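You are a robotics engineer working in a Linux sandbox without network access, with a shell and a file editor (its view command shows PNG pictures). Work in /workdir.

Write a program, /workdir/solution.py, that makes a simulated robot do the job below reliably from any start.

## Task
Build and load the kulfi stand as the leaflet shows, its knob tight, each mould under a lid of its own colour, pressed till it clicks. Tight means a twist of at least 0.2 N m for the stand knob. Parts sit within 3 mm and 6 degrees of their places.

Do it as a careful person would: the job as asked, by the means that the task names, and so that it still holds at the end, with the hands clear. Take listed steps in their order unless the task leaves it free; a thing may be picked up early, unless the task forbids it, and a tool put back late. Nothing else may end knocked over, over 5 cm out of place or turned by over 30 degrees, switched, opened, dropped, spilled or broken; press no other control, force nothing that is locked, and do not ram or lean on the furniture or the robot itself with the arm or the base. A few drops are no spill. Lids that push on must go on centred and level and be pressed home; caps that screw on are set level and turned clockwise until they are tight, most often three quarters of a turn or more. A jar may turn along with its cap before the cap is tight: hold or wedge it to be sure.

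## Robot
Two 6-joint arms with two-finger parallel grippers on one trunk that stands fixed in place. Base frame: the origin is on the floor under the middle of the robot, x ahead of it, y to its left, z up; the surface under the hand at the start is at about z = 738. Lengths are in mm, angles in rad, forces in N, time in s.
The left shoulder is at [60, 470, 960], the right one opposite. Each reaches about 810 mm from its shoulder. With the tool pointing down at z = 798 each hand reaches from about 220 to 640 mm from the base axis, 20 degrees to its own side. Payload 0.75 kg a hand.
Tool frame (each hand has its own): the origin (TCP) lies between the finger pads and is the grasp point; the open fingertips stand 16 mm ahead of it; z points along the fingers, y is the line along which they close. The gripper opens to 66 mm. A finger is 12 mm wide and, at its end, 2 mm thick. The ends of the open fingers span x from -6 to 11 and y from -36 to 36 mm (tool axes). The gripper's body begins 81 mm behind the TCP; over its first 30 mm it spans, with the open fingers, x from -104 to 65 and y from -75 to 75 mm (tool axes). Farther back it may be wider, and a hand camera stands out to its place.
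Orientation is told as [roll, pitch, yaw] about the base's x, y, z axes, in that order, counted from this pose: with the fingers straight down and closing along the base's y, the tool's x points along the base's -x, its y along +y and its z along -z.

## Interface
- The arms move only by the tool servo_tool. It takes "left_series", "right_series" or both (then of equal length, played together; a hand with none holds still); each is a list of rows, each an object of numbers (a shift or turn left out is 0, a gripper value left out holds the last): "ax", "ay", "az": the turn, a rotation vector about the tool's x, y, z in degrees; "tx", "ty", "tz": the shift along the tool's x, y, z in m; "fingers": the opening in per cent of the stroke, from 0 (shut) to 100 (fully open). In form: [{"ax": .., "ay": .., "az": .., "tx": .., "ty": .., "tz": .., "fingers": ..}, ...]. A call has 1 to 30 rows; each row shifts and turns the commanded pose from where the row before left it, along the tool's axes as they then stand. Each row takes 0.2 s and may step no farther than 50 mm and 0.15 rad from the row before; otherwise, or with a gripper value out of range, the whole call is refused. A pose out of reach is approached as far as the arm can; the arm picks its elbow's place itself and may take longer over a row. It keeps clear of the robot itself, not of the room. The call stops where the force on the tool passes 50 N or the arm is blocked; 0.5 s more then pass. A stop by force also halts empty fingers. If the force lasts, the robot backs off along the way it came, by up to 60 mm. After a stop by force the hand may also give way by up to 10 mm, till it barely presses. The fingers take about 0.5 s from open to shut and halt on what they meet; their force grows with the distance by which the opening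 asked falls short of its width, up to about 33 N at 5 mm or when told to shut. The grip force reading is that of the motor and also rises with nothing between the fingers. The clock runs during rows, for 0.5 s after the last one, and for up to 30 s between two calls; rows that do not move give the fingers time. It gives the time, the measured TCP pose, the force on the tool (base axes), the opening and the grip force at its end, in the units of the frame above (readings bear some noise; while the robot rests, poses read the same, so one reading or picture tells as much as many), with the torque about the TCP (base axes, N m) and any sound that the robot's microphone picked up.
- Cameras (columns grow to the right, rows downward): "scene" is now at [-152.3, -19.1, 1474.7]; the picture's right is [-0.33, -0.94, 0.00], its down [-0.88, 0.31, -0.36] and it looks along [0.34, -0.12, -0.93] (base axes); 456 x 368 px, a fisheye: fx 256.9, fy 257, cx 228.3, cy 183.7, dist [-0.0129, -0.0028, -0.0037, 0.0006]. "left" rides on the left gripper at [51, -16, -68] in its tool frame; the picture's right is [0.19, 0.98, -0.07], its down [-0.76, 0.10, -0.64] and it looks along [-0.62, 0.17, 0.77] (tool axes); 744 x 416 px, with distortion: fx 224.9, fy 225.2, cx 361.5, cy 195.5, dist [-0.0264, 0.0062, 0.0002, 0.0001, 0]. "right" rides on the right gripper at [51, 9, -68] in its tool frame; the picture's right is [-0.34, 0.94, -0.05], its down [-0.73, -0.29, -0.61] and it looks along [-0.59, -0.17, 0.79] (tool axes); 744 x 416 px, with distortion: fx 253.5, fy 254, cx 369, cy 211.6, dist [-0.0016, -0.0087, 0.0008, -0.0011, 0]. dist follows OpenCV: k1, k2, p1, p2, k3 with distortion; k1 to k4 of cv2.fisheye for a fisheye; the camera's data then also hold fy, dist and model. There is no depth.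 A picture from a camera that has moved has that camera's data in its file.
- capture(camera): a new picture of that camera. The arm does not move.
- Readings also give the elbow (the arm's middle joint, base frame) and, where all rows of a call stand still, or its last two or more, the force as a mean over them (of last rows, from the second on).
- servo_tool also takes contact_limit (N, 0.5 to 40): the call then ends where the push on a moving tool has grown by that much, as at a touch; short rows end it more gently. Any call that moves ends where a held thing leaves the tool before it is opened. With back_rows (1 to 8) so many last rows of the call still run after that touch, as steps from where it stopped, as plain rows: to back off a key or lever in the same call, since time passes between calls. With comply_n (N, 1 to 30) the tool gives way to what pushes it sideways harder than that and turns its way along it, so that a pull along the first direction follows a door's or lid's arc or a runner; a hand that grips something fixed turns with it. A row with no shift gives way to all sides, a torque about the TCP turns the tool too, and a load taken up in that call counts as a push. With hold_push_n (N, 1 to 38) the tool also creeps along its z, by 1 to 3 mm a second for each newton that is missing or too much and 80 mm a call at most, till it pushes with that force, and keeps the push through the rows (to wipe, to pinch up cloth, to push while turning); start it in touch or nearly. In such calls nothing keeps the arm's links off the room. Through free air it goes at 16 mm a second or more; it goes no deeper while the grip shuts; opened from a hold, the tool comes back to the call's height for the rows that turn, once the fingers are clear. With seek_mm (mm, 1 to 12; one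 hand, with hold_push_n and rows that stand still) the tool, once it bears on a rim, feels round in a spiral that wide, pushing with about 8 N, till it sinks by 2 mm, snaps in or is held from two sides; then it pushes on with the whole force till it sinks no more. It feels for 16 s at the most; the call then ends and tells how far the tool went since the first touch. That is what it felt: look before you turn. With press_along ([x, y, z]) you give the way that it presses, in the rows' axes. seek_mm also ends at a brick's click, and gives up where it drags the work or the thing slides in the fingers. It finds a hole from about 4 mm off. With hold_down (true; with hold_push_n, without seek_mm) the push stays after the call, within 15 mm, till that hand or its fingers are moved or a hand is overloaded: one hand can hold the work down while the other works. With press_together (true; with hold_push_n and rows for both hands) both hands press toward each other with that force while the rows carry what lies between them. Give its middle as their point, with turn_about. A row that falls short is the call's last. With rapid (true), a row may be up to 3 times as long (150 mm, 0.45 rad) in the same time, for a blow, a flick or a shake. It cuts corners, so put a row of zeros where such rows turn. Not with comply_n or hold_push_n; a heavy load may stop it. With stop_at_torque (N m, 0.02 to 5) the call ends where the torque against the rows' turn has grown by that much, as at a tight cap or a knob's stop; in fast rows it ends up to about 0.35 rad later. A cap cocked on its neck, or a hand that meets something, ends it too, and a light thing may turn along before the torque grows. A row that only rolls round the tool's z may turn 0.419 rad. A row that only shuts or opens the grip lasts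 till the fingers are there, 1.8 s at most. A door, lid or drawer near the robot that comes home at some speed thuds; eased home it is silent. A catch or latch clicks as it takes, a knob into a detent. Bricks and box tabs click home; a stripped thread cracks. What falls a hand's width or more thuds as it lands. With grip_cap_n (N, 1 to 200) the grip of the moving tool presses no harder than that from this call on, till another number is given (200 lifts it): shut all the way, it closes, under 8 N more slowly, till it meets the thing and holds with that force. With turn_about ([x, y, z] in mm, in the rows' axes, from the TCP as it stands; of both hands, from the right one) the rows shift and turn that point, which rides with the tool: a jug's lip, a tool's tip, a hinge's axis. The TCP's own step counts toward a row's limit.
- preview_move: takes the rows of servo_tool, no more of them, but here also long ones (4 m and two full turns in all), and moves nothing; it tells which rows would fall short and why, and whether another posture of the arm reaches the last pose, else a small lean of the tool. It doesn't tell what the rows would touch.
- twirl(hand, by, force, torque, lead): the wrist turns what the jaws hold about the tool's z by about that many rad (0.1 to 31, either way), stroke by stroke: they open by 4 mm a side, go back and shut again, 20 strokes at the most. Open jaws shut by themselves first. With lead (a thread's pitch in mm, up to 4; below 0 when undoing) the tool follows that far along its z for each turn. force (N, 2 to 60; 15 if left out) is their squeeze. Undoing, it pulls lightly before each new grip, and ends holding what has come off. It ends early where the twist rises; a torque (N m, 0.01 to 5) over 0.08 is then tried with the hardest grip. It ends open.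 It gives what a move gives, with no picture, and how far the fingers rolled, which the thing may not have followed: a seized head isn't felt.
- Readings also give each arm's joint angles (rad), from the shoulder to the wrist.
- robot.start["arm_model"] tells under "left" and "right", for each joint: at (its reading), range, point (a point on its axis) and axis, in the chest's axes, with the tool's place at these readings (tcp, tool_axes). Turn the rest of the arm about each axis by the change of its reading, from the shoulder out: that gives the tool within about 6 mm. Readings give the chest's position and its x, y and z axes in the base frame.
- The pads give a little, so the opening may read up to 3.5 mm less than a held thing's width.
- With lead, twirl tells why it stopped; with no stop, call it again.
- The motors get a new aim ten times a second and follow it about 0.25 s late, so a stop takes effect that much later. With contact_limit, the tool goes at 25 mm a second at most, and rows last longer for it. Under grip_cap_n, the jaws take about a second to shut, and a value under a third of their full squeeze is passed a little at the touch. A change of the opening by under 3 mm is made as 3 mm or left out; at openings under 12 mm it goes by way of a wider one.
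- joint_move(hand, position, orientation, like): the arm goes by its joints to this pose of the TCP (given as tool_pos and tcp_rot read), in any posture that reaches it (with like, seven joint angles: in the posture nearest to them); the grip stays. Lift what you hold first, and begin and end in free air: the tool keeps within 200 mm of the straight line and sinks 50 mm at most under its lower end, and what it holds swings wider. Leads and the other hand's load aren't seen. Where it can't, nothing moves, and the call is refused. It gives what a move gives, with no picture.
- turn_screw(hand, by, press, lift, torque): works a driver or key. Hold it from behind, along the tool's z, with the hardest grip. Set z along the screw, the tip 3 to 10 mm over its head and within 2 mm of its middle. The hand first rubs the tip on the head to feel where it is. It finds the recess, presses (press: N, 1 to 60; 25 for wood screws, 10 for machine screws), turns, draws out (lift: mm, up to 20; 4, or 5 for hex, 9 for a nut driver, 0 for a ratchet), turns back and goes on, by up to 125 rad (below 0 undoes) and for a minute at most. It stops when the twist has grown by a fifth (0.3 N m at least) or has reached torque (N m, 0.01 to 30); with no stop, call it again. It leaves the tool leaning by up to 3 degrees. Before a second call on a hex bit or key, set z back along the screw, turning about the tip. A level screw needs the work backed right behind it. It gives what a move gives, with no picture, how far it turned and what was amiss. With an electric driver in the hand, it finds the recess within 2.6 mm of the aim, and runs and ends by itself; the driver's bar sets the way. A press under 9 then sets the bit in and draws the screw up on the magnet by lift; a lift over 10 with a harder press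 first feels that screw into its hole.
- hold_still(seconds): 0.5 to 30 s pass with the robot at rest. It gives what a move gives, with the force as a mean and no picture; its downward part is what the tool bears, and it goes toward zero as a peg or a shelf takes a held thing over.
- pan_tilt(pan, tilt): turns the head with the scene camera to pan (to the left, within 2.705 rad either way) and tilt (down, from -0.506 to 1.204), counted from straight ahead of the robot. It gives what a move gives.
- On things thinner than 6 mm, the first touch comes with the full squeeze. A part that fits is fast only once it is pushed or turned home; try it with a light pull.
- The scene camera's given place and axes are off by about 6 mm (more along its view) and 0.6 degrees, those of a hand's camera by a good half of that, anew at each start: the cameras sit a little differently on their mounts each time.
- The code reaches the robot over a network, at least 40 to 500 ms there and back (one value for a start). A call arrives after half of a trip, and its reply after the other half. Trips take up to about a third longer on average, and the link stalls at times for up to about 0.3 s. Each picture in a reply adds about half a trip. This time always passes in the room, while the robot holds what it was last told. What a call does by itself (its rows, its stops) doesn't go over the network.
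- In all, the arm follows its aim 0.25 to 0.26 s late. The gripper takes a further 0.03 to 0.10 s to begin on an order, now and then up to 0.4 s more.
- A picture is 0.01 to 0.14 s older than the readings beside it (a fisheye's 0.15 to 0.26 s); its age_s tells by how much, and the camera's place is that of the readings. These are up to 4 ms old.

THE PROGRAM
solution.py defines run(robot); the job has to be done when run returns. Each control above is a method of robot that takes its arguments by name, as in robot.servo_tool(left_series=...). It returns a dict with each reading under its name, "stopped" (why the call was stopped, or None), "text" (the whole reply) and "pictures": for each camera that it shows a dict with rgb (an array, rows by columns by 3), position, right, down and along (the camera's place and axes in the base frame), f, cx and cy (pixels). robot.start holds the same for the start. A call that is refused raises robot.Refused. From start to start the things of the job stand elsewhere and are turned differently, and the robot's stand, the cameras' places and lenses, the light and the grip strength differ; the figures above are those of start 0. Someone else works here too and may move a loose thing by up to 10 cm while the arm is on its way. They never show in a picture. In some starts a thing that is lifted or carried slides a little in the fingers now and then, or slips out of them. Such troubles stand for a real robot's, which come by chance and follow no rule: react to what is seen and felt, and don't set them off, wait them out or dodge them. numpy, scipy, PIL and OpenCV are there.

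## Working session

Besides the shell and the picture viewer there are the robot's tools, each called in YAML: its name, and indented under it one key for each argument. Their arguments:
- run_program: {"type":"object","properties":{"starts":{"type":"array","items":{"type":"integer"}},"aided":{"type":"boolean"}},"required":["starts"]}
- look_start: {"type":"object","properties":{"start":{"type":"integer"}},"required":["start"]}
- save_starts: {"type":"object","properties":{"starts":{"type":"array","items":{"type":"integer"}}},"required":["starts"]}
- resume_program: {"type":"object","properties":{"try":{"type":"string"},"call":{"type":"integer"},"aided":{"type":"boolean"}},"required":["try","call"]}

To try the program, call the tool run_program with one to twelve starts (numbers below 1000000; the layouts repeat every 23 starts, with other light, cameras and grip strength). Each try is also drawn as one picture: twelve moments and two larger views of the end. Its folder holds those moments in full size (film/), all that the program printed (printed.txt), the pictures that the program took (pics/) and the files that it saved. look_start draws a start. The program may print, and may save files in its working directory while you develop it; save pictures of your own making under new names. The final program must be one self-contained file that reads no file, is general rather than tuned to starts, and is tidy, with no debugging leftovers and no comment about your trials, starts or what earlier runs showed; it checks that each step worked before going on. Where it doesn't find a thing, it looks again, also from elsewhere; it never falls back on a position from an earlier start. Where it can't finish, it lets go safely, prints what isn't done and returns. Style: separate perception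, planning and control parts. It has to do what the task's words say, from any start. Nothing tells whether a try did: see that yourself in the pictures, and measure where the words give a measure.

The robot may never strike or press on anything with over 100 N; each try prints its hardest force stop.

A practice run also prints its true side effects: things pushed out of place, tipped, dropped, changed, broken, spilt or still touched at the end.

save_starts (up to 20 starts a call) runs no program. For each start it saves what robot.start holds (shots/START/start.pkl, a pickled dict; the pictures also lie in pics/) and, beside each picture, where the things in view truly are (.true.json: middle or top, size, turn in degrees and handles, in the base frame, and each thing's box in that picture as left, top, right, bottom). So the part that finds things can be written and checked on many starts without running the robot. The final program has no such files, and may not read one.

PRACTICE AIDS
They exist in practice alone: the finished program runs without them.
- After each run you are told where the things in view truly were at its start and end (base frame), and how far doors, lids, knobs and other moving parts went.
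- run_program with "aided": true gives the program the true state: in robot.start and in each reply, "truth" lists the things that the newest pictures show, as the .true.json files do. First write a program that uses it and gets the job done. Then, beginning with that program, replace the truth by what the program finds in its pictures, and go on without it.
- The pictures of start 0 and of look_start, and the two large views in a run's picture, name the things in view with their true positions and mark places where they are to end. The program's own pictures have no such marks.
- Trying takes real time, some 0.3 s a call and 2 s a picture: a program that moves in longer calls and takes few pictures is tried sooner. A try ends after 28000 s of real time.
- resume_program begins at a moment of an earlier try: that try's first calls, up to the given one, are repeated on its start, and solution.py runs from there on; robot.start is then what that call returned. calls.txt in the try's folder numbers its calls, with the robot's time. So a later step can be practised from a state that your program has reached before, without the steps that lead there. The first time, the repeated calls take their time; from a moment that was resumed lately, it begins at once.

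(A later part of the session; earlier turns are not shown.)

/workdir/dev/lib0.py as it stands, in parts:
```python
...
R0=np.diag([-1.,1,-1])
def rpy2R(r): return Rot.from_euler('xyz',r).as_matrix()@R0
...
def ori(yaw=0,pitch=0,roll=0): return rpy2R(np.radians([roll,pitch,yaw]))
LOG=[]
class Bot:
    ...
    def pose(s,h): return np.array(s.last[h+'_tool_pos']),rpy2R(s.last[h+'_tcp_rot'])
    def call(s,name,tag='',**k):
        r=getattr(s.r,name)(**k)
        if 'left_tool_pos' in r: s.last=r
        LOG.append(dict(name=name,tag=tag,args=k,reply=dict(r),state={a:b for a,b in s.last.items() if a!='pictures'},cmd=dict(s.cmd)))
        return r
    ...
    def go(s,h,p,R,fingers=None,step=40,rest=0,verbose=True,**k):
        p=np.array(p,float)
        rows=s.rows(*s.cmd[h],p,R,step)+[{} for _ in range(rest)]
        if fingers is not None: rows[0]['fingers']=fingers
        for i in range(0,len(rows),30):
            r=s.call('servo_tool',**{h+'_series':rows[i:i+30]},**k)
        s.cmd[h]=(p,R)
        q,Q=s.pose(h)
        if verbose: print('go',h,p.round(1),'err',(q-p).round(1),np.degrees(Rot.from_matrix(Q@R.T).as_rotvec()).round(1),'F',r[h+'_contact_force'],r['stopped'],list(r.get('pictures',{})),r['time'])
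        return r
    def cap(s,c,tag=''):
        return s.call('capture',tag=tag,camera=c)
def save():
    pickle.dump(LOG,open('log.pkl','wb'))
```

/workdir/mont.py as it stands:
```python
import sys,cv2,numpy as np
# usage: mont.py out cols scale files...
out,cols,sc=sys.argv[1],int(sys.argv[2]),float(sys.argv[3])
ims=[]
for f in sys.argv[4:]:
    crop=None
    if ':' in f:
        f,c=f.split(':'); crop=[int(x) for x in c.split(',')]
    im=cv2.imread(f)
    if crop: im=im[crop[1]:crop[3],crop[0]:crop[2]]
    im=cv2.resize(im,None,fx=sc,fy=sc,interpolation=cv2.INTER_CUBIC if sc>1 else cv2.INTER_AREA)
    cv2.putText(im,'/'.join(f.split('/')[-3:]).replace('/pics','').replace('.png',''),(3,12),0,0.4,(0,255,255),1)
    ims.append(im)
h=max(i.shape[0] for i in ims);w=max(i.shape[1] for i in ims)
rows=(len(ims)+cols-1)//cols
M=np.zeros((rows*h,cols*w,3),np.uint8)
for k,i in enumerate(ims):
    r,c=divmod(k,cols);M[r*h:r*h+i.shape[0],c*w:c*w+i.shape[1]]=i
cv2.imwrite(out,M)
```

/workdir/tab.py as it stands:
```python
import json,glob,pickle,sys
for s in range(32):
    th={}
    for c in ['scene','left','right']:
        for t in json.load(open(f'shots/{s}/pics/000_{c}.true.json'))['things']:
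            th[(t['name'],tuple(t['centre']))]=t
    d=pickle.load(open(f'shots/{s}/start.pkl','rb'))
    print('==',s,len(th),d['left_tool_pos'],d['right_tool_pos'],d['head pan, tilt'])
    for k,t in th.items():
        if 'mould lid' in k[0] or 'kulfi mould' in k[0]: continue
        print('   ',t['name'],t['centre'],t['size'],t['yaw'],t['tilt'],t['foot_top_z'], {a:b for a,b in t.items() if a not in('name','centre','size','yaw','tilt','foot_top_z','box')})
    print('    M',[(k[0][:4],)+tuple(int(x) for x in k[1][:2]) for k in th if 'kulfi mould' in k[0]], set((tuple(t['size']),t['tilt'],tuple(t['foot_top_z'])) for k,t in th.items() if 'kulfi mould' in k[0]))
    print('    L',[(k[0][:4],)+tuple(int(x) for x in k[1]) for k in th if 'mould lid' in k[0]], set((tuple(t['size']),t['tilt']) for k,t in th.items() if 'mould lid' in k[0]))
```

View /workdir/v/a.png

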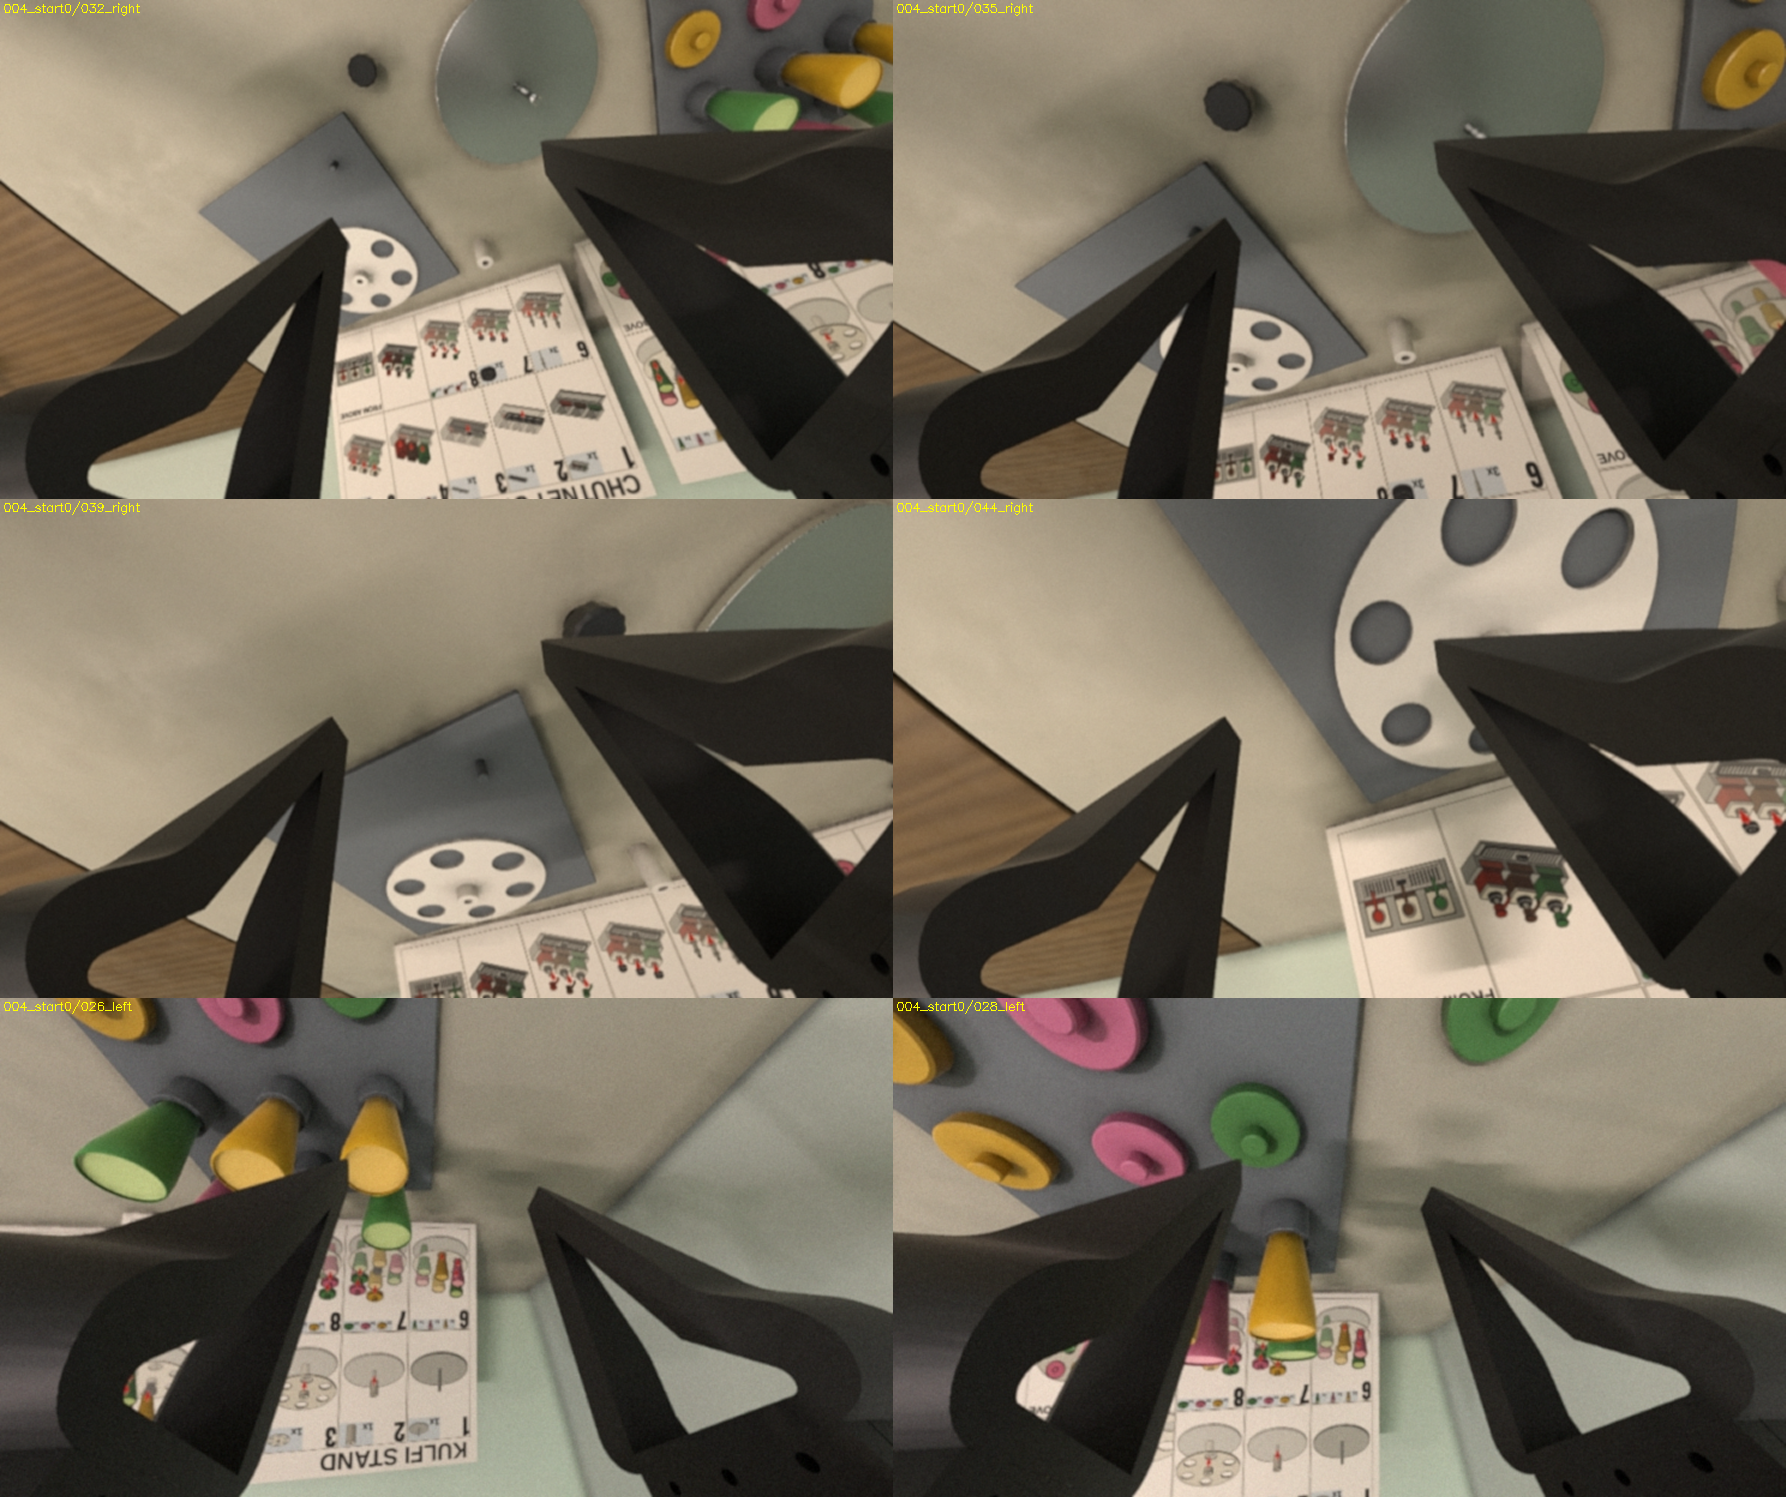

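```bash
cd /workdir; python3 - <<'E'
s=open('dev/lib0.py').read()
s=s.replace("""        s.cmd[h]=(p,R)
        q,Q=s.pose(h)
""","""        s.cmd[h]=(p,R)
        q,Q=s.pose(h)
        notes=[l for l in r['text'].split('\\n') if not l.startswith(('left_','right_','chest','head','time','left joints','right joints'))]
        if notes: print('   NOTE',notes)
        if r['stopped'] or 'out of reach' in r['text']: s.cmd[h]=(q,Q)
""")
s+='''
def truth(r,name):
    return [t for t in r.get('truth',[]) if name in t['name']]
def radial(h,p):
    return np.degrees(np.arctan2(p[1]-(470 if h=='left' else -470),p[0]-60))
def run(robot):
    try: main(robot)
    finally: save()
'''
open('dev/lib0.py','w').write(s)
E
cat > dev/e2.py <<'E'
def main(robot):
    b=Bot(robot)
    r=b.call('pan_tilt',pan=0.0,tilt=0.8)
    b.go('left',[300,330,1050],ori(0))
    b.go('right',[400,-60,950],ori(0))
    b.go('left',[400,150,1030],ori(-90,-45)); b.cap('left')
    b.go('right',[400,-60,950],ori(90));  b.cap('left'); b.cap('scene')
    b.go('left',[300,420,1050],ori(0))
    ps=radial('right',[482,10])
    b.go('right',[460,-15,880],ori(ps,-25)); b.cap('right')
    b.go('right',[482,10,840],ori(ps,-25)); b.cap('right')
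    b.go('right',[482,10,790],ori(ps,-25),step=15); b.cap('right')
    r=b.go('right',[482,10,790],ori(ps,-25),fingers=0,rest=3); b.cap('right'); print(r['text'])
    r=b.go('right',[462,10,790],ori(ps,-25),step=5,contact_limit=25); print(r['text'])
    print(truth(b.cap('scene'),'base'))
    if not r['stopped']:
        r=b.go('right',[380,10,790],ori(ps,-25),step=5,contact_limit=25); print(r['text'])
        r=b.go('right',[380,10,790],ori(ps+45,-25),step=5); print(r['text'])
    p,R=b.cmd['right']
    b.go('right',p,R,fingers=100,rest=3)
    b.go('right',p+[0,0,100],R); b.cap('right')
    print(truth(b.cap('scene'),'base'))
E
cat dev/lib0.py dev/e2.py > solution.py
```

```text
(no output)
```

run_program:
  starts: [0]
  aided: true

```text
start 0: the program ran to its end; ended at 36 s after 25 calls; force stops 0; side effects: none; picture: runs/005_start0/film.png
truly, at the start (base frame, mm): kulfi stand base middle [482.0, 10.0, 777.0], turned -87.0 degrees; spacer tube middle [664.0, -79.0, 759.0], turned -166.0 degrees; mould holder disc middle [641.0, -256.0, 754.0], turned 1.0 degrees; pistachio kulfi mould middle [613.0, 345.0, 791.0], turned 40.0 degrees; rose kulfi mould middle [631.0, 204.0, 791.0], turned -66.0 degrees; mango kulfi mould middle [556.0, 266.0, 791.0], turned -63.0 degrees; pistachio kulfi mould middle [565.0, 196.0, 791.0], turned -18.0 degrees; rose kulfi mould middle [622.0, 274.0, 791.0], turned -121.0 degrees; mango kulfi mould middle [548.0, 336.0, 791.0], turned -171.0 degrees; stand knob middle [415.0, -123.0, 750.0], turned -39.0 degrees; green mould lid middle [406.0, 421.0, 748.0], turned -169.0 degrees; pink mould lid middle [496.0, 254.0, 755.0], turned 100.0 degrees; yellow mould lid middle [503.0, 178.0, 755.0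], turned 56.0 degrees; green mould lid middle [474.0, 319.0, 755.0], turned -90.0 degrees; pink mould lid middle [426.0, 256.0, 755.0], turned 102.0 degrees; yellow mould lid middle [441.0, 174.0, 755.0], turned -7.0 degrees
truly, at the end (base frame, mm): kulfi stand base middle [425.0, 11.0, 777.0], turned -94.0 degrees; spacer tube middle [664.0, -79.0, 759.0], turned -166.0 degrees; mould holder disc middle [641.0, -256.0, 754.0], turned 1.0 degrees; pistachio kulfi mould middle [613.0, 345.0, 791.0], turned 40.0 degrees; rose kulfi mould middle [631.0, 204.0, 791.0], turned -66.0 degrees; mango kulfi mould middle [556.0, 266.0, 791.0], turned -63.0 degrees; pistachio kulfi mould middle [565.0, 196.0, 791.0], turned -18.0 degrees; rose kulfi mould middle [622.0, 274.0, 791.0], turned -121.0 degrees; mango kulfi mould middle [548.0, 336.0, 791.0], turned -171.0 degrees; stand knob middle [415.0, -123.0, 750.0], turned -39.0 degrees; green mould lid middle [406.0, 421.0, 748.0], turned -169.0 degrees; pink mould lid middle [496.0, 254.0, 755.0], turned 100.0 degrees; yellow mould lid middle [503.0, 178.0, 755.0], turned 56.0 degrees; green mould lid middle [474.0, 319.0, 755.0], turned -90.0 degrees; pink mould lid middle [426.0, 256.0, 755.0], turned 102.0 degrees; yellow mould lid middle [441.0, 174.0, 755.0], turned -7.0 degrees
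': 0, 'foot_top_z': [738.0, 817.0]}]
   NOTE ['stopped in row 16 (right hand): the held thing left the tool; the commanded pose is now the measured one']
go right [380.  10. 790.] err [  9.9  -3.9 -17.5] [-1.4  1.  -0.2] F [0.7, 2.6, 0.9] stopped in row 16 (right hand): the held thing left the tool; the commanded pose is now the measured one [] 29.2
time: 29.2
left_tool_pos: [300.8, 418.4, 1045.3]
left_tcp_rot: [-0.007, 0.016, -0.005]
left_contact_force: [-2.3, 0.5, -1.6]
left_moment: [-0.12, -0.17, 0.01]
left_finger_gap: 66.0
left_finger_force: 0.1
left_joint angles: [0.204, -0.361, 0.0, 1.988, 0.009, 1.529, 0.197]
left_elbow: [9.9, 480.0, 1262.0]
right_tool_pos: [389.9, 6.1, 772.5]
right_tcp_rot: [-0.003, -0.407, 0.848]
right_contact_force: [0.7, 2.6, 0.9]
right_moment: [-0.23, 0.15, -0.03]
right_finger_gap: 0.0
right_finger_force: 26.0
right_joint angles: [0.984, 0.792, 0.0, 1.391, -0.108, 0.56, 0.215]
right_elbow: [201.0, -257.1, 1127.8]
right joints allow a turn about the tool's z of: [2.793, -3.142]
chest position: [0.1, 0.1, 959.9]
chest axes: [[1.0, 0.0, 0.0], [0.0, 1.0, 0.0], [0.0, 0.0, 1.0]]
head pan, tilt: [-0.002, 0.799]
stopped in row 16 (right hand): the held thing left the tool; the commanded pose is now the measured one
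go right [380.  10. 790.] err [-0.2  0.1  2.5] [-0.1 -0.2  0. ] F [-7.8, -8.9, 2.4] None [] 31.3
time: 31.3
left_tool_pos: [300.8, 418.4, 1045.3]
left_tcp_rot: [-0.007, 0.016, -0.005]
left_contact_force: [-3.2, 0.9, -2.2]
left_moment: [-0.13, -0.24, -0.02]
left_finger_gap: 66.0
left_finger_force: 0.1
left_joint angles: [0.204, -0.361, 0.0, 1.988, 0.009, 1.529, 0.197]
left_elbow: [9.9, 480.0, 1262.0]
right_tool_pos: [379.8, 10.1, 792.5]
right_tcp_rot: [-0.003, -0.434, 1.637]
right_contact_force: [-7.8, -8.9, 2.4]
right_moment: [0.02, -0.24, -0.03]
right_finger_gap: 0.0
right_finger_force: 26.3
right_joint angles: [0.885, 0.792, 0.0, 1.321, 0.433, 0.749, -1.031]
right_elbow: [221.9, -272.0, 1127.8]
right joints allow a turn about the tool's z of: [4.014, -1.92]
chest position: [0.1, 0.1, 959.9]
chest axes: [[1.0, 0.0, 0.0], [0.0, 1.0, 0.0], [0.0, 0.0, 1.0]]
head pan, tilt: [-0.002, 0.799]
go right [380.  10. 790.] err [-3.7  1.9  3.1] [-0.1 -0.1  1. ] F [-2.7, -2.3, 1.5] None [] 34.0
go right [380.  10. 890.] err [ -3.2  -1.9 -18.9] [-1.6  1.1  0.4] F [0.4, 0.5, -6.5] None [] 35.3
[{'name': 'kulfi stand base', 'centre': [425.0, 11.0, 777.0], 'size': [162.0, 162.0, 79.0], 'yaw': -94.0, 'tilt': 0, 'foot_top_z': [738.0, 817.0]}]
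```

```bash
cd /workdir; grep -E "^go|NOTE|right_finger|name" runs/005_start0/printed.txt | cut -c1-200; ls runs/005_start0/pics | grep png | tr '\n' ' '; python3 mont.py v/a.png 2 1.0 $(ls runs/005_start0/pics/*.png | grep -v 000_ | head -8)
```

```text
go left [ 300.  330. 1050.] err [ 1.8 -1.  -2.1] [ 0.3  0.3 -0.1] F [8.4, -3.2, 4.2] None [] 2.7
go right [400. -60. 950.] err [-1.9 -1.3  4.9] [0.1 0.  0.1] F [-10.9, -12.4, -3.6] None [] 4.0
go left [ 400.  150. 1030.] err [-2.5  1.8  1.2] [ 0.3 -0.4  0.2] F [-9.6, 4.1, -2.9] None [] 7.7
go right [400. -60. 950.] err [-0.3  0.6  5. ] [ 0.4 -0.1 -0.3] F [-2.5, -2.9, 1.1] None [] 11.3
go left [ 300.  420. 1050.] err [ 0.9 -1.9 -4.7] [-0.4  0.9 -0.5] F [4.3, -2.3, -3.3] None [] 15.6
go right [460. -15. 880.] err [ 0.6  1.4 10.8] [ 0.5 -0.2  0.5] F [0.8, 2.0, 4.6] None [] 17.7
go right [482.  10. 840.] err [-0.1 -0.5  5.3] [ 0.3 -0.   0.1] F [-11.8, -14.4, -0.6] None [] 19.1
go right [482.  10. 790.] err [2.5 1.4 9.5] [ 0.6 -0.2  0. ] F [2.3, 2.0, 3.8] None [] 20.9
go right [482.  10. 790.] err [ 3.8 -0.1  7.4] [ 0.4 -0.3 -0.2] F [-3.7, -6.3, 4.6] None [] 23.0
right_finger_gap: 7.2
right_finger_force: 33.2
go right [462.  10. 790.] err [15.3 -4.   6.2] [ 0.7 -0.9 -1.1] F [18.5, 13.3, 3.3] None [] 24.8
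right_finger_gap: 7.3
right_finger_force: 33.3
[{'name': 'kulfi stand base', 'centre': [474.0, 8.0, 777.0], 'size': [162.0, 162.0, 79.0], 'yaw': -88.0, 'tilt': 0, 'foot_top_z': [738.0, 817.0]}]
   NOTE ['stopped in row 16 (right hand): the held thing left the tool; the commanded pose is now the measured one']
go right [380.  10. 790.] err [  9.9  -3.9 -17.5] [-1.4  1.  -0.2] F [0.7, 2.6, 0.9] stopped in row 16 (right hand): the held thing left the tool; the commanded pose is now the measured one [] 29.2
right_finger_gap: 0.0
right_finger_force: 26.0
go right [380.  10. 790.] err [-0.2  0.1  2.5] [-0.1 -0.2  0. ] F [-7.8, -8.9, 2.4] None [] 31.3
right_finger_gap: 0.0
right_finger_force: 26.3
go right [380.  10. 790.] err [-3.7  1.9  3.1] [-0.1 -0.1  1. ] F [-2.7, -2.3, 1.5] None [] 34.0
go right [380.  10. 890.] err [ -3.2  -1.9 -18.9] [-1.6  1.1  0.4] F [0.4, 0.5, -6.5] None [] 35.3
[{'name': 'kulfi stand base', 'centre': [425.0, 11.0, 777.0], 'size': [162.0, 162.0, 79.0], 'yaw': -94.0, 'tilt': 0, 'foot_top_z': [738.0, 817.0]}]
000_left.png 000_right.png 000_scene.png 006_left.png 008_left.png 009_scene.png 013_right.png 015_right.png 017_right.png 020_right.png 022_scene.png 028_right.png 029_scene.png 
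```

View /workdir/v/a.png

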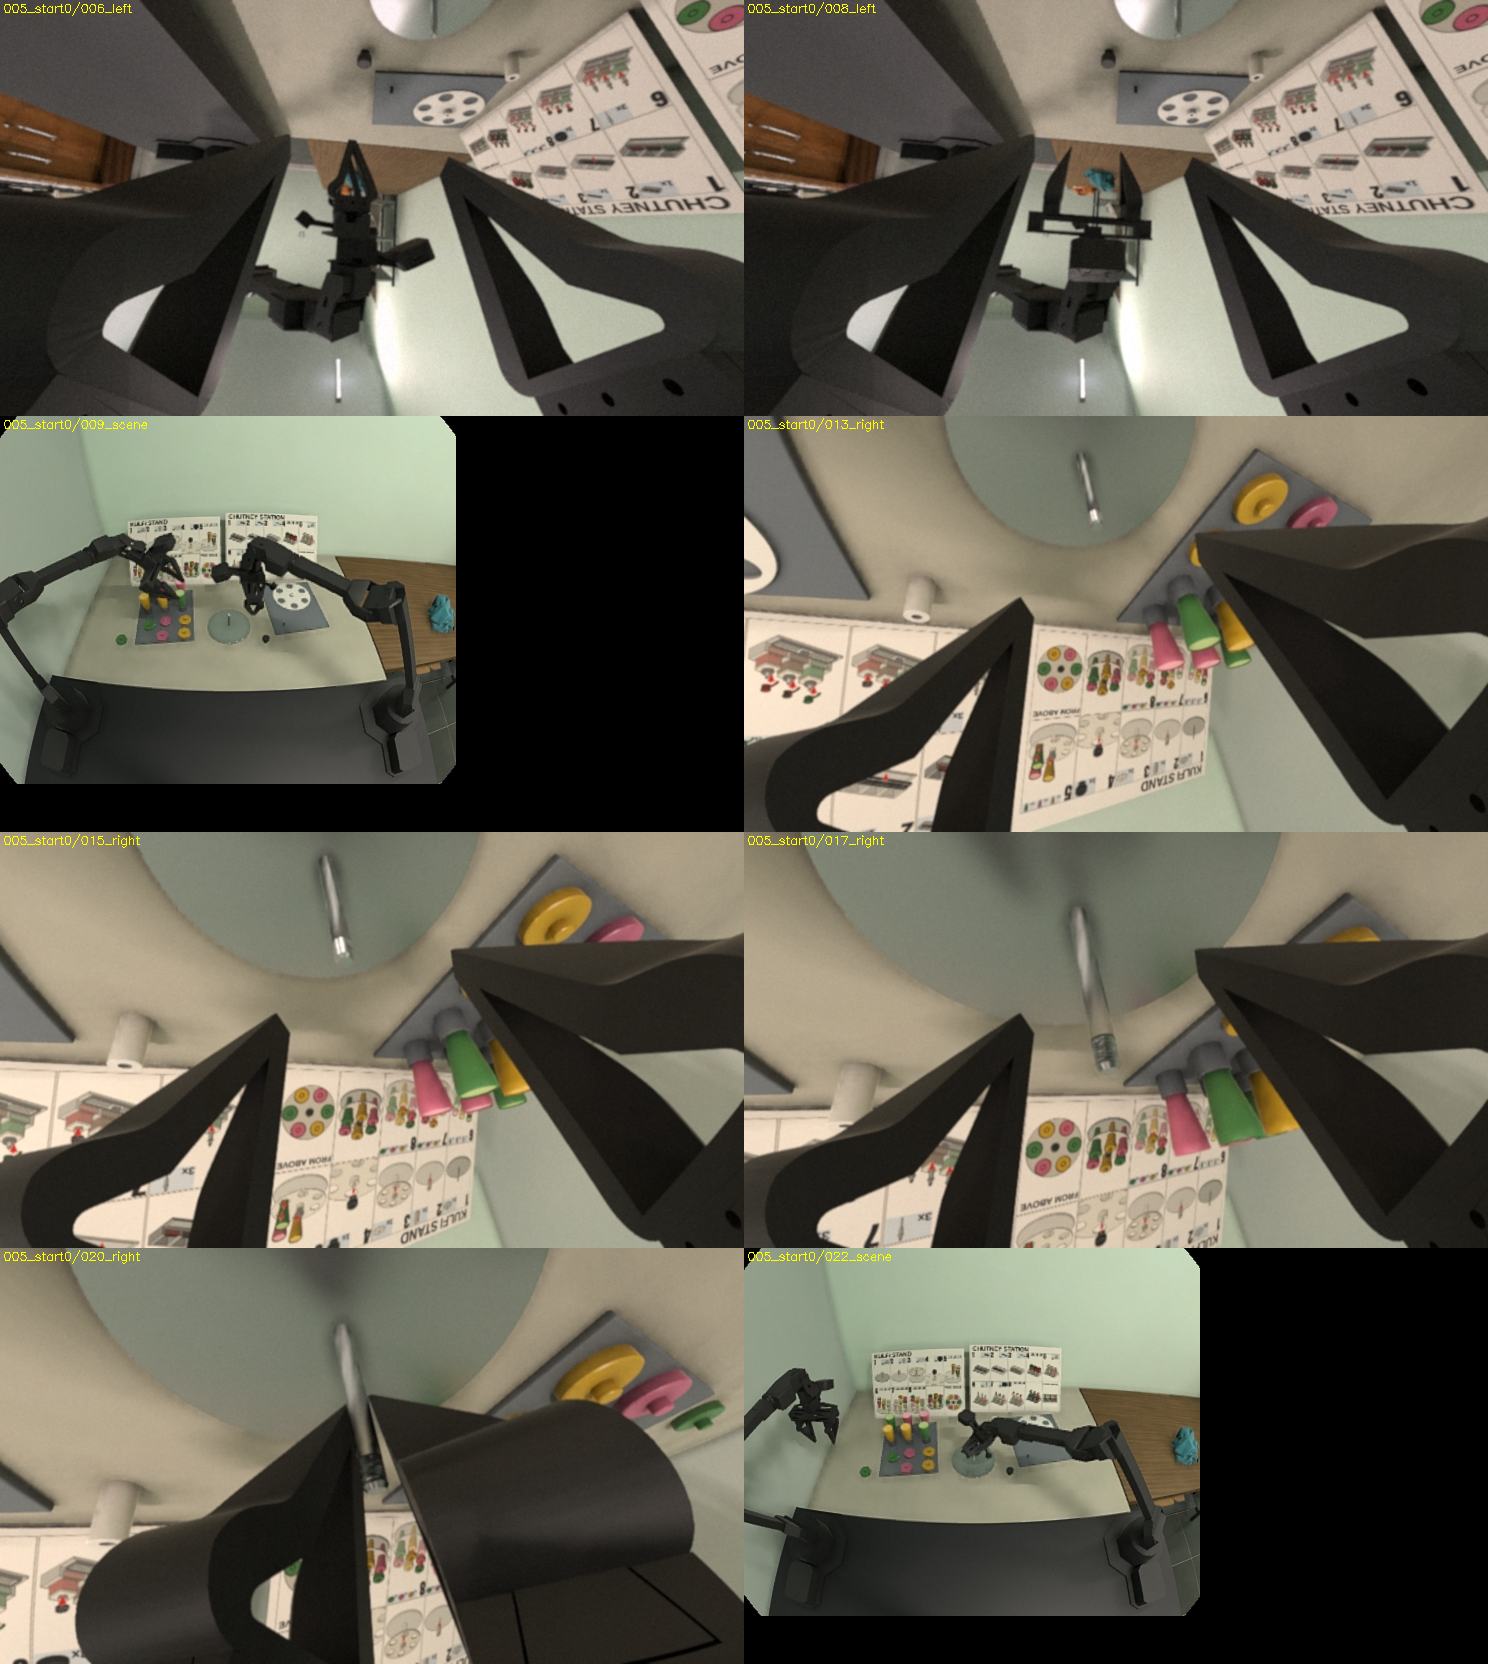

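```bash
cd /workdir
cat > dev/kin0.py <<'E'
import numpy as np
from scipy.spatial.transform import Rotation as Rot
def rz(a): c,s=np.cos(a),np.sin(a); return np.array([[c,-s,0],[s,c,0],[0,0,1.]])
def ry(a): c,s=np.cos(a),np.sin(a); return np.array([[c,0,s],[0,1.,0],[-s,0,c]])
SH={'left':np.array([60,470,960.]),'right':np.array([60,-470,960.])}
SG={'left':np.array([-1,1,1,-1,1,-1.]),'right':np.ones(6)}
UP=np.array([59.55,0,300.]);FA=300.;HL=199.8
def getq(r,h): return np.array(r[h+'_joint angles'])[[0,1,3,4,5,6]]*SG[h]
def fk(h,q,jac=False):
    A=rz(q[0]);B=A@ry(q[1]);e=SH[h]+B@UP;C=B@ry(q[2]);w=e+C[:,2]*FA;D=C@rz(q[3]);E=D@ry(q[4]);R=E@rz(q[5]);p=w+R[:,2]*HL
    if not jac: return p,R
    ax=np.array([A[:,2],A[:,1],A[:,1],C[:,2],D[:,1],E[:,2]]);pt=np.array([SH[h],SH[h],e,w,w,w])
    return p,R,np.vstack([np.cross(ax,p-pt).T,ax.T])
def ik(h,p,R,near):
    w=p-R[:,2]*HL-SH[h];L=np.linalg.norm(UP);al=np.arctan2(UP[0],UP[2]);d=np.linalg.norm(w)
    if d>=L+FA: return None
    q0=np.arctan2(w[1],w[0]);el=np.arctan2(np.hypot(w[0],w[1]),w[2])
    a=np.arccos((L*L+d*d-FA*FA)/(2*L*d));b=np.arccos((FA*FA+d*d-L*L)/(2*FA*d))
    q1=el-a-al;q2=el+b-q1
    M=(rz(q0)@ry(q1+q2)).T@R
    best=None
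    for sg in(1,-1):
        q4=sg*np.arccos(np.clip(M[2,2],-1,1));q3=np.arctan2(sg*M[1,2],sg*M[0,2]);q5=np.arctan2(sg*M[2,1],-sg*M[2,0])
        q=np.array([q0,q1,q2,q3,q4,q5])
        if best is None or np.abs(q-near)[:5].sum()<np.abs(best-near)[:5].sum(): best=q
    return best
E
cat > dev/an1.py <<'E'
import pickle,sys
from kin0 import *
from lib0 import rpy2R
np.set_printoptions(suppress=True,linewidth=200,precision=1)
L=pickle.load(open(sys.argv[1],'rb'))
for i,e in enumerate(L[:-1]):
    if e['name']!='servo_tool': continue
    h='left' if 'left_series' in e['args'] else 'right'
    r=e['reply'];q=getq(r,h);p,R,J=fk(h,q,True)
    pc,Rc=L[i+1]['cmd'][h]
    qc=ik(h,pc,Rc,q)
    J[:3]/=1000
    tau=J.T@np.r_[r[h+'_contact_force'],r[h+'_moment']]
    print(h[0],'fk-read',p-r[h+'_tool_pos'],1000*Rot.from_matrix(R@rpy2R(r[h+'_tcp_rot']).T).as_rotvec(),'q-qc',1000*(q-qc),'tau',np.array2string(tau,precision=2))
E
cd dev; python3 an1.py ../runs/005_start0/log.pkl
```

```text
l fk-read [-0.1  0.2 -0.1] [-0.   1.3 -0.1] q-qc [-0.9 12.2 -3.9  2.   0.2  1.1] tau [ 0.35 -0.2  -2.98  0.36 -1.57  0.06]
r fk-read [-0.3  0.5  0.6] [ 1.3 -0.1  2. ] q-qc [  1.5 -12.9   4.4   2.    5.9  -2.5] tau [0.24 2.19 4.69 0.02 3.51 0.03]
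l fk-read [-0.4 -0.1  0.1] [ 1.  -0.1 -2.3] q-qc [ -3.  -14.3  11.3  10.   -4.9  -5.8] tau [-1.55  0.41  3.18  0.69  1.84  0.06]
r fk-read [ 0.5 -0.2  0.4] [ 0.1 -1.3 -0. ] q-qc [-0.5 -5.9 -7.6  2.   5.9  4.3] tau [ 0.08 -0.3   0.72 -0.08  1.03 -0.04]
l fk-read [-0.   0.  -0.2] [-0.   0.1 -0.6] q-qc [  1.4  14.6   4.5 -10.   -4.7  11.4] tau [-0.33  0.95 -0.29 -0.33 -1.2   0.  ]
r fk-read [-0.1 -0.1 -0.4] [-1.6  0.2  0.9] q-qc [ -1.6 -11.6 -13.1  10.   17.4 -16. ] tau [ 0.48 -2.68 -2.    0.17 -0.5  -0.01]
r fk-read [ 0.5 -0.9 -0.7] [-1.7  1.7  0.9] q-qc [ -3.6 -10.3   4.1   7.    4.9  -9. ] tau [-0.43  2.31  4.95 -0.05  3.19  0.02]
r fk-read [ 0.3 -0.3  0.3] [-0.4  0.2  0. ] q-qc [ -3.6 -11.6  -8.9   7.   10.3  -7. ] tau [-0.24 -2.65 -2.   -0.04 -0.6  -0.01]
r fk-read [-0.2  0.3  0.7] [-0.3 -1.3  1.5] q-qc [-4.6 -8.6 -8.9  3.   8.3 -5. ] tau [-0.87 -1.65  0.55 -0.21  1.04 -0.03]
r fk-read [ 0.3  0.1 -0.1] [ 1.2 -0.  -0.8] q-qc [-22.3   5.8 -27.9  -2.5   2.7  -2.4] tau [-3.26 -5.47 -7.67 -0.55 -4.    0.07]
r fk-read [ 0.1 -0.5 -0.2] [-2.4  0.2  1.3] q-qc [-0.4  0.2 -0.2 -0.5  2.1 -1.7] tau [ 0.5  -0.73 -0.93  0.08 -0.28  0.01]
r fk-read [-0.5  0.2 -0.3] [-0.2  0.4  1.5] q-qc [ 2.4 -4.7 -0.2 -7.   3.8  5.7] tau [ 0.87  0.44  3.04 -0.31  1.91 -0.07]
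r fk-read [0.1 0.5 0.3] [ 1.4 -1.3  0.4] q-qc [ 7.4 -5.7 -2.2 -4.   8.8 -5.3] tau [ 0.65 -0.34  0.64 -0.06  0.58 -0.11]
r fk-read [-0.2 -0.2 -0.3] [-0.9  1.3  1.1] q-qc [ 2.4 32.1  2.  -1.   2.8 -5.4] tau [-0.1   3.42  1.77 -0.27 -0.07  0.01]
```

```bash
cd /workdir; python3 tab.py | cut -c1-150 | grep -E -A6 "^== (17|18|19|20|21|22|23|24) " | grep -v "^    L" | sed 's/ {}//; s/\.0//g' | cut -c1-135
cat > dev/e3.py <<'E'
def orient(yaw,lean=0,az=0):
    return Rot.from_rotvec(np.radians(lean)*np.array([np.sin(np.radians(az)),-np.cos(np.radians(az)),0])).as_matrix()@rz(np.radians(yaw))@R0
def okq(h,p,R):
    q=ik(h,p,R,np.array([0,.5,1,0,1.5,0]))
    return q is not None and q[1]<1.15 and q[2]>0.5 and abs(q[5])<2.8 and 0.4<q[4]<2.1 and abs(q[3])<1.2
def main(robot):
    b=Bot(robot)
    b.call('pan_tilt',pan=0.05,tilt=0.8)
    park={'left':[300,560,1020],'right':[300,-540,1020]}
    for h in park: b.go(h,park[h],ori(0))
    r=b.cap('scene','park')
    T=r['truth']
    rng=np.random.default_rng(1)
    for h in ('left','right'):
        if h=='left': tg=[np.array(t['centre']) for t in T if 'lid' in t['name']]
        else: tg=[np.array(t['centre']) for t in T if 'disc' in t['name']]*5+[np.array(t['centre']) for t in T if 'yellow' in t['name']]
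        P=[]
        while len(P)<26:
            t=tg[rng.integers(len(tg))]
            az=radial(h,t)
            yaw=az+rng.uniform(-110,110)
            R=orient(yaw,rng.uniform(-8,35),az+rng.uniform(-30,30))
            d=rng.uniform(150,330)
            look=np.array([-0.25+rng.uniform(-.1,.1),rng.uniform(-.25,.25),0.97])
            p=t-R@(look*d)-R@np.array([51,0,-68])
            if p[2]<(900 if h=='left' else 860) or p[0]>620 or p[0]<280 or not okq(h,p,R): continue
            if p[0]>560 and p[2]<930: continue
            P.append((yaw,p,R))
        P.sort(key=lambda a:a[0])
        for yaw,p,R in P:
            b.go(h,p,R,rest=2,verbose=False); b.cap(h,'cal')
        # fine steps
        t=np.mean(tg[:5],0); t[2]=900; t[0]=min(t[0],520)
        R=orient(radial(h,t),10,radial(h,t))
        b.go(h,t,R,rest=2)
        q=ik(h,t,R,np.array([0,.5,1,0,1.5,0]))
        for k,dq in enumerate([.003]*20+[-.003]*30+[.003]*26):
            q=q+dq*np.array([1,1,-1,1,1,1])
            b.go(h,*fk(h,q),verbose=False); LOG[-1]['tag']='fine'
            if k%5==4: b.cap(h,'fine')
        b.go(h,park[h],ori(0))
E
cat dev/lib0.py dev/kin0.py dev/e3.py > solution.py
```

```text
== 17 16 [351.5, 339.8, 1043.9] [353.7, -13.5, 986.1] [0.131, 0.733]
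    kulfi stand base [463, 102, 793] [181, 181, 88] 170 0 [749, 837]
    spacer tube [509, -174, 781] [23, 23, 47] -64 0 [757, 805]
    mould holder disc [650, -279, 767] [180, 180, 19] 72 0 [757, 776]
    stand knob [472, -284, 771] [29, 29, 27] -94 0 [757, 785]
    M [('pist', 685, 470), ('mang', 617, 386), ('rose', 696, 313), ('pist', 622, 308), ('mang', 612, 465), ('rose', 690, 391)] {((44, 4
== 18 16 [439.5, 389.8, 1058.9] [353.4, 2.2, 985.4] [0.244, 0.442]
    kulfi stand base [516, 60, 793] [183, 183, 89] -94 0 [748, 838]
    spacer tube [472, -169, 781] [23, 23, 48] -170 0 [757, 805]
    mould holder disc [652, -184, 766] [183, 183, 19] -157 0 [757, 776]
    stand knob [477, -260, 770] [30, 30, 28] 49 0 [757, 784]
    M [('mang', 606, 356), ('pist', 692, 423), ('rose', 666, 265), ('mang', 619, 434), ('pist', 593, 277), ('rose', 679, 344)] {((45, 4
== 19 16 [309.2, 317.9, 1096.8] [347.7, -67.6, 996.5] [-0.18, 0.995]
    kulfi stand base [527, 98, 784] [172, 172, 84] -86 0 [742, 826]
    spacer tube [439, -143, 772] [22, 22, 45] 169 0 [750, 795]
    mould holder disc [614, -184, 759] [172, 172, 18] -33 0 [750, 768]
    stand knob [509, -270, 763] [28, 28, 26] -149 0 [750, 776]
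    M [('pist', 596, 421), ('rose', 604, 271), ('mang', 530, 342), ('pist', 534, 267), ('rose', 600, 346), ('mang', 526, 417)] {((42, 4
== 20 16 [316.3, 448.1, 1044.1] [286.3, 42.4, 971.2] [0.197, 0.511]
    kulfi stand base [419, 74, 779] [179, 179, 88] 103 0 [735, 822]
    spacer tube [579, -58, 767] [23, 23, 47] 58 0 [743, 790]
    mould holder disc [630, -226, 753] [179, 179, 19] 179 0 [743, 762]
    stand knob [384, -124, 748] [29, 29, 27] 89 0 [735, 762]
    M [('mang', 529, 336), ('rose', 593, 251), ('pist', 610, 406), ('mang', 537, 414), ('rose', 601, 329), ('pist', 520, 259)] {((44, 4
== 21 16 [353.9, 308.3, 1059.5] [350.5, -46.3, 968.5] [-0.298, 0.918]
    kulfi stand base [571, 47, 776] [171, 171, 83] -7 0 [735, 818]
    spacer tube [418, -142, 757] [22, 22, 45] -158 0 [735, 779]
    mould holder disc [669, -220, 751] [170, 170, 18] -19 0 [743, 760]
    stand knob [474, -230, 755] [28, 28, 26] -113 0 [743, 768]
    M [('mang', 578, 316), ('pist', 656, 383), ('rose', 639, 235), ('mang', 587, 390), ('pist', 570, 242), ('rose', 647, 309)] {((42, 4
== 22 16 [404.8, 405.1, 1013.5] [351.1, -42.9, 1003.1] [0.138, 0.569]
    kulfi stand base [450, 72, 781] [167, 167, 82] -84 0 [740, 822]
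    spacer tube [451, -98, 770] [21, 21, 44] -82 0 [748, 792]
    mould holder disc [589, -178, 756] [167, 167, 18] 64 0 [748, 765]
    stand knob [418, -253, 760] [27, 27, 25] -136 0 [748, 773]
    M [('pist', 583, 413), ('rose', 619, 271), ('mang', 535, 325), ('pist', 553, 254), ('rose', 601, 342), ('mang', 517, 396)] {((41, 4
== 23 16 [441.7, 326.4, 1014.3] [352.1, -32.8, 966.4] [045, 0.834]
    kulfi stand base [482, 11, 777] [162, 162, 79] -87 0 [738, 817]
    spacer tube [664, -79, 759] [21, 21, 42] -166 0 [738, 780]
    mould holder disc [641, -256, 754] [162, 162, 17] 1 0 [745, 762]
    stand knob [415, -123, 750] [26, 26, 25] -39 0 [738, 762]
    M [('pist', 613, 345), ('rose', 631, 204), ('mang', 556, 266), ('pist', 565, 196), ('rose', 622, 275), ('mang', 547, 337)] {((40, 4
== 24 16 [396.9, 368.2, 1067.6] [351.1, -48, 1005.4] [-0.18, 0.52]
    kulfi stand base [442, 101, 785] [162, 162, 79] -78 0 [745, 825]
    spacer tube [613, -3, 767] [21, 21, 42] 129 0 [745, 788]
    mould holder disc [569, -167, 762] [162, 162, 17] 97 0 [753, 770]
    stand knob [394, -180, 758] [26, 26, 25] -166 0 [746, 770]
    M [('pist', 651, 429), ('rose', 641, 288), ('mang', 580, 363), ('pist', 575, 292), ('rose', 646, 358), ('mang', 585, 433)] {((40, 4
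```

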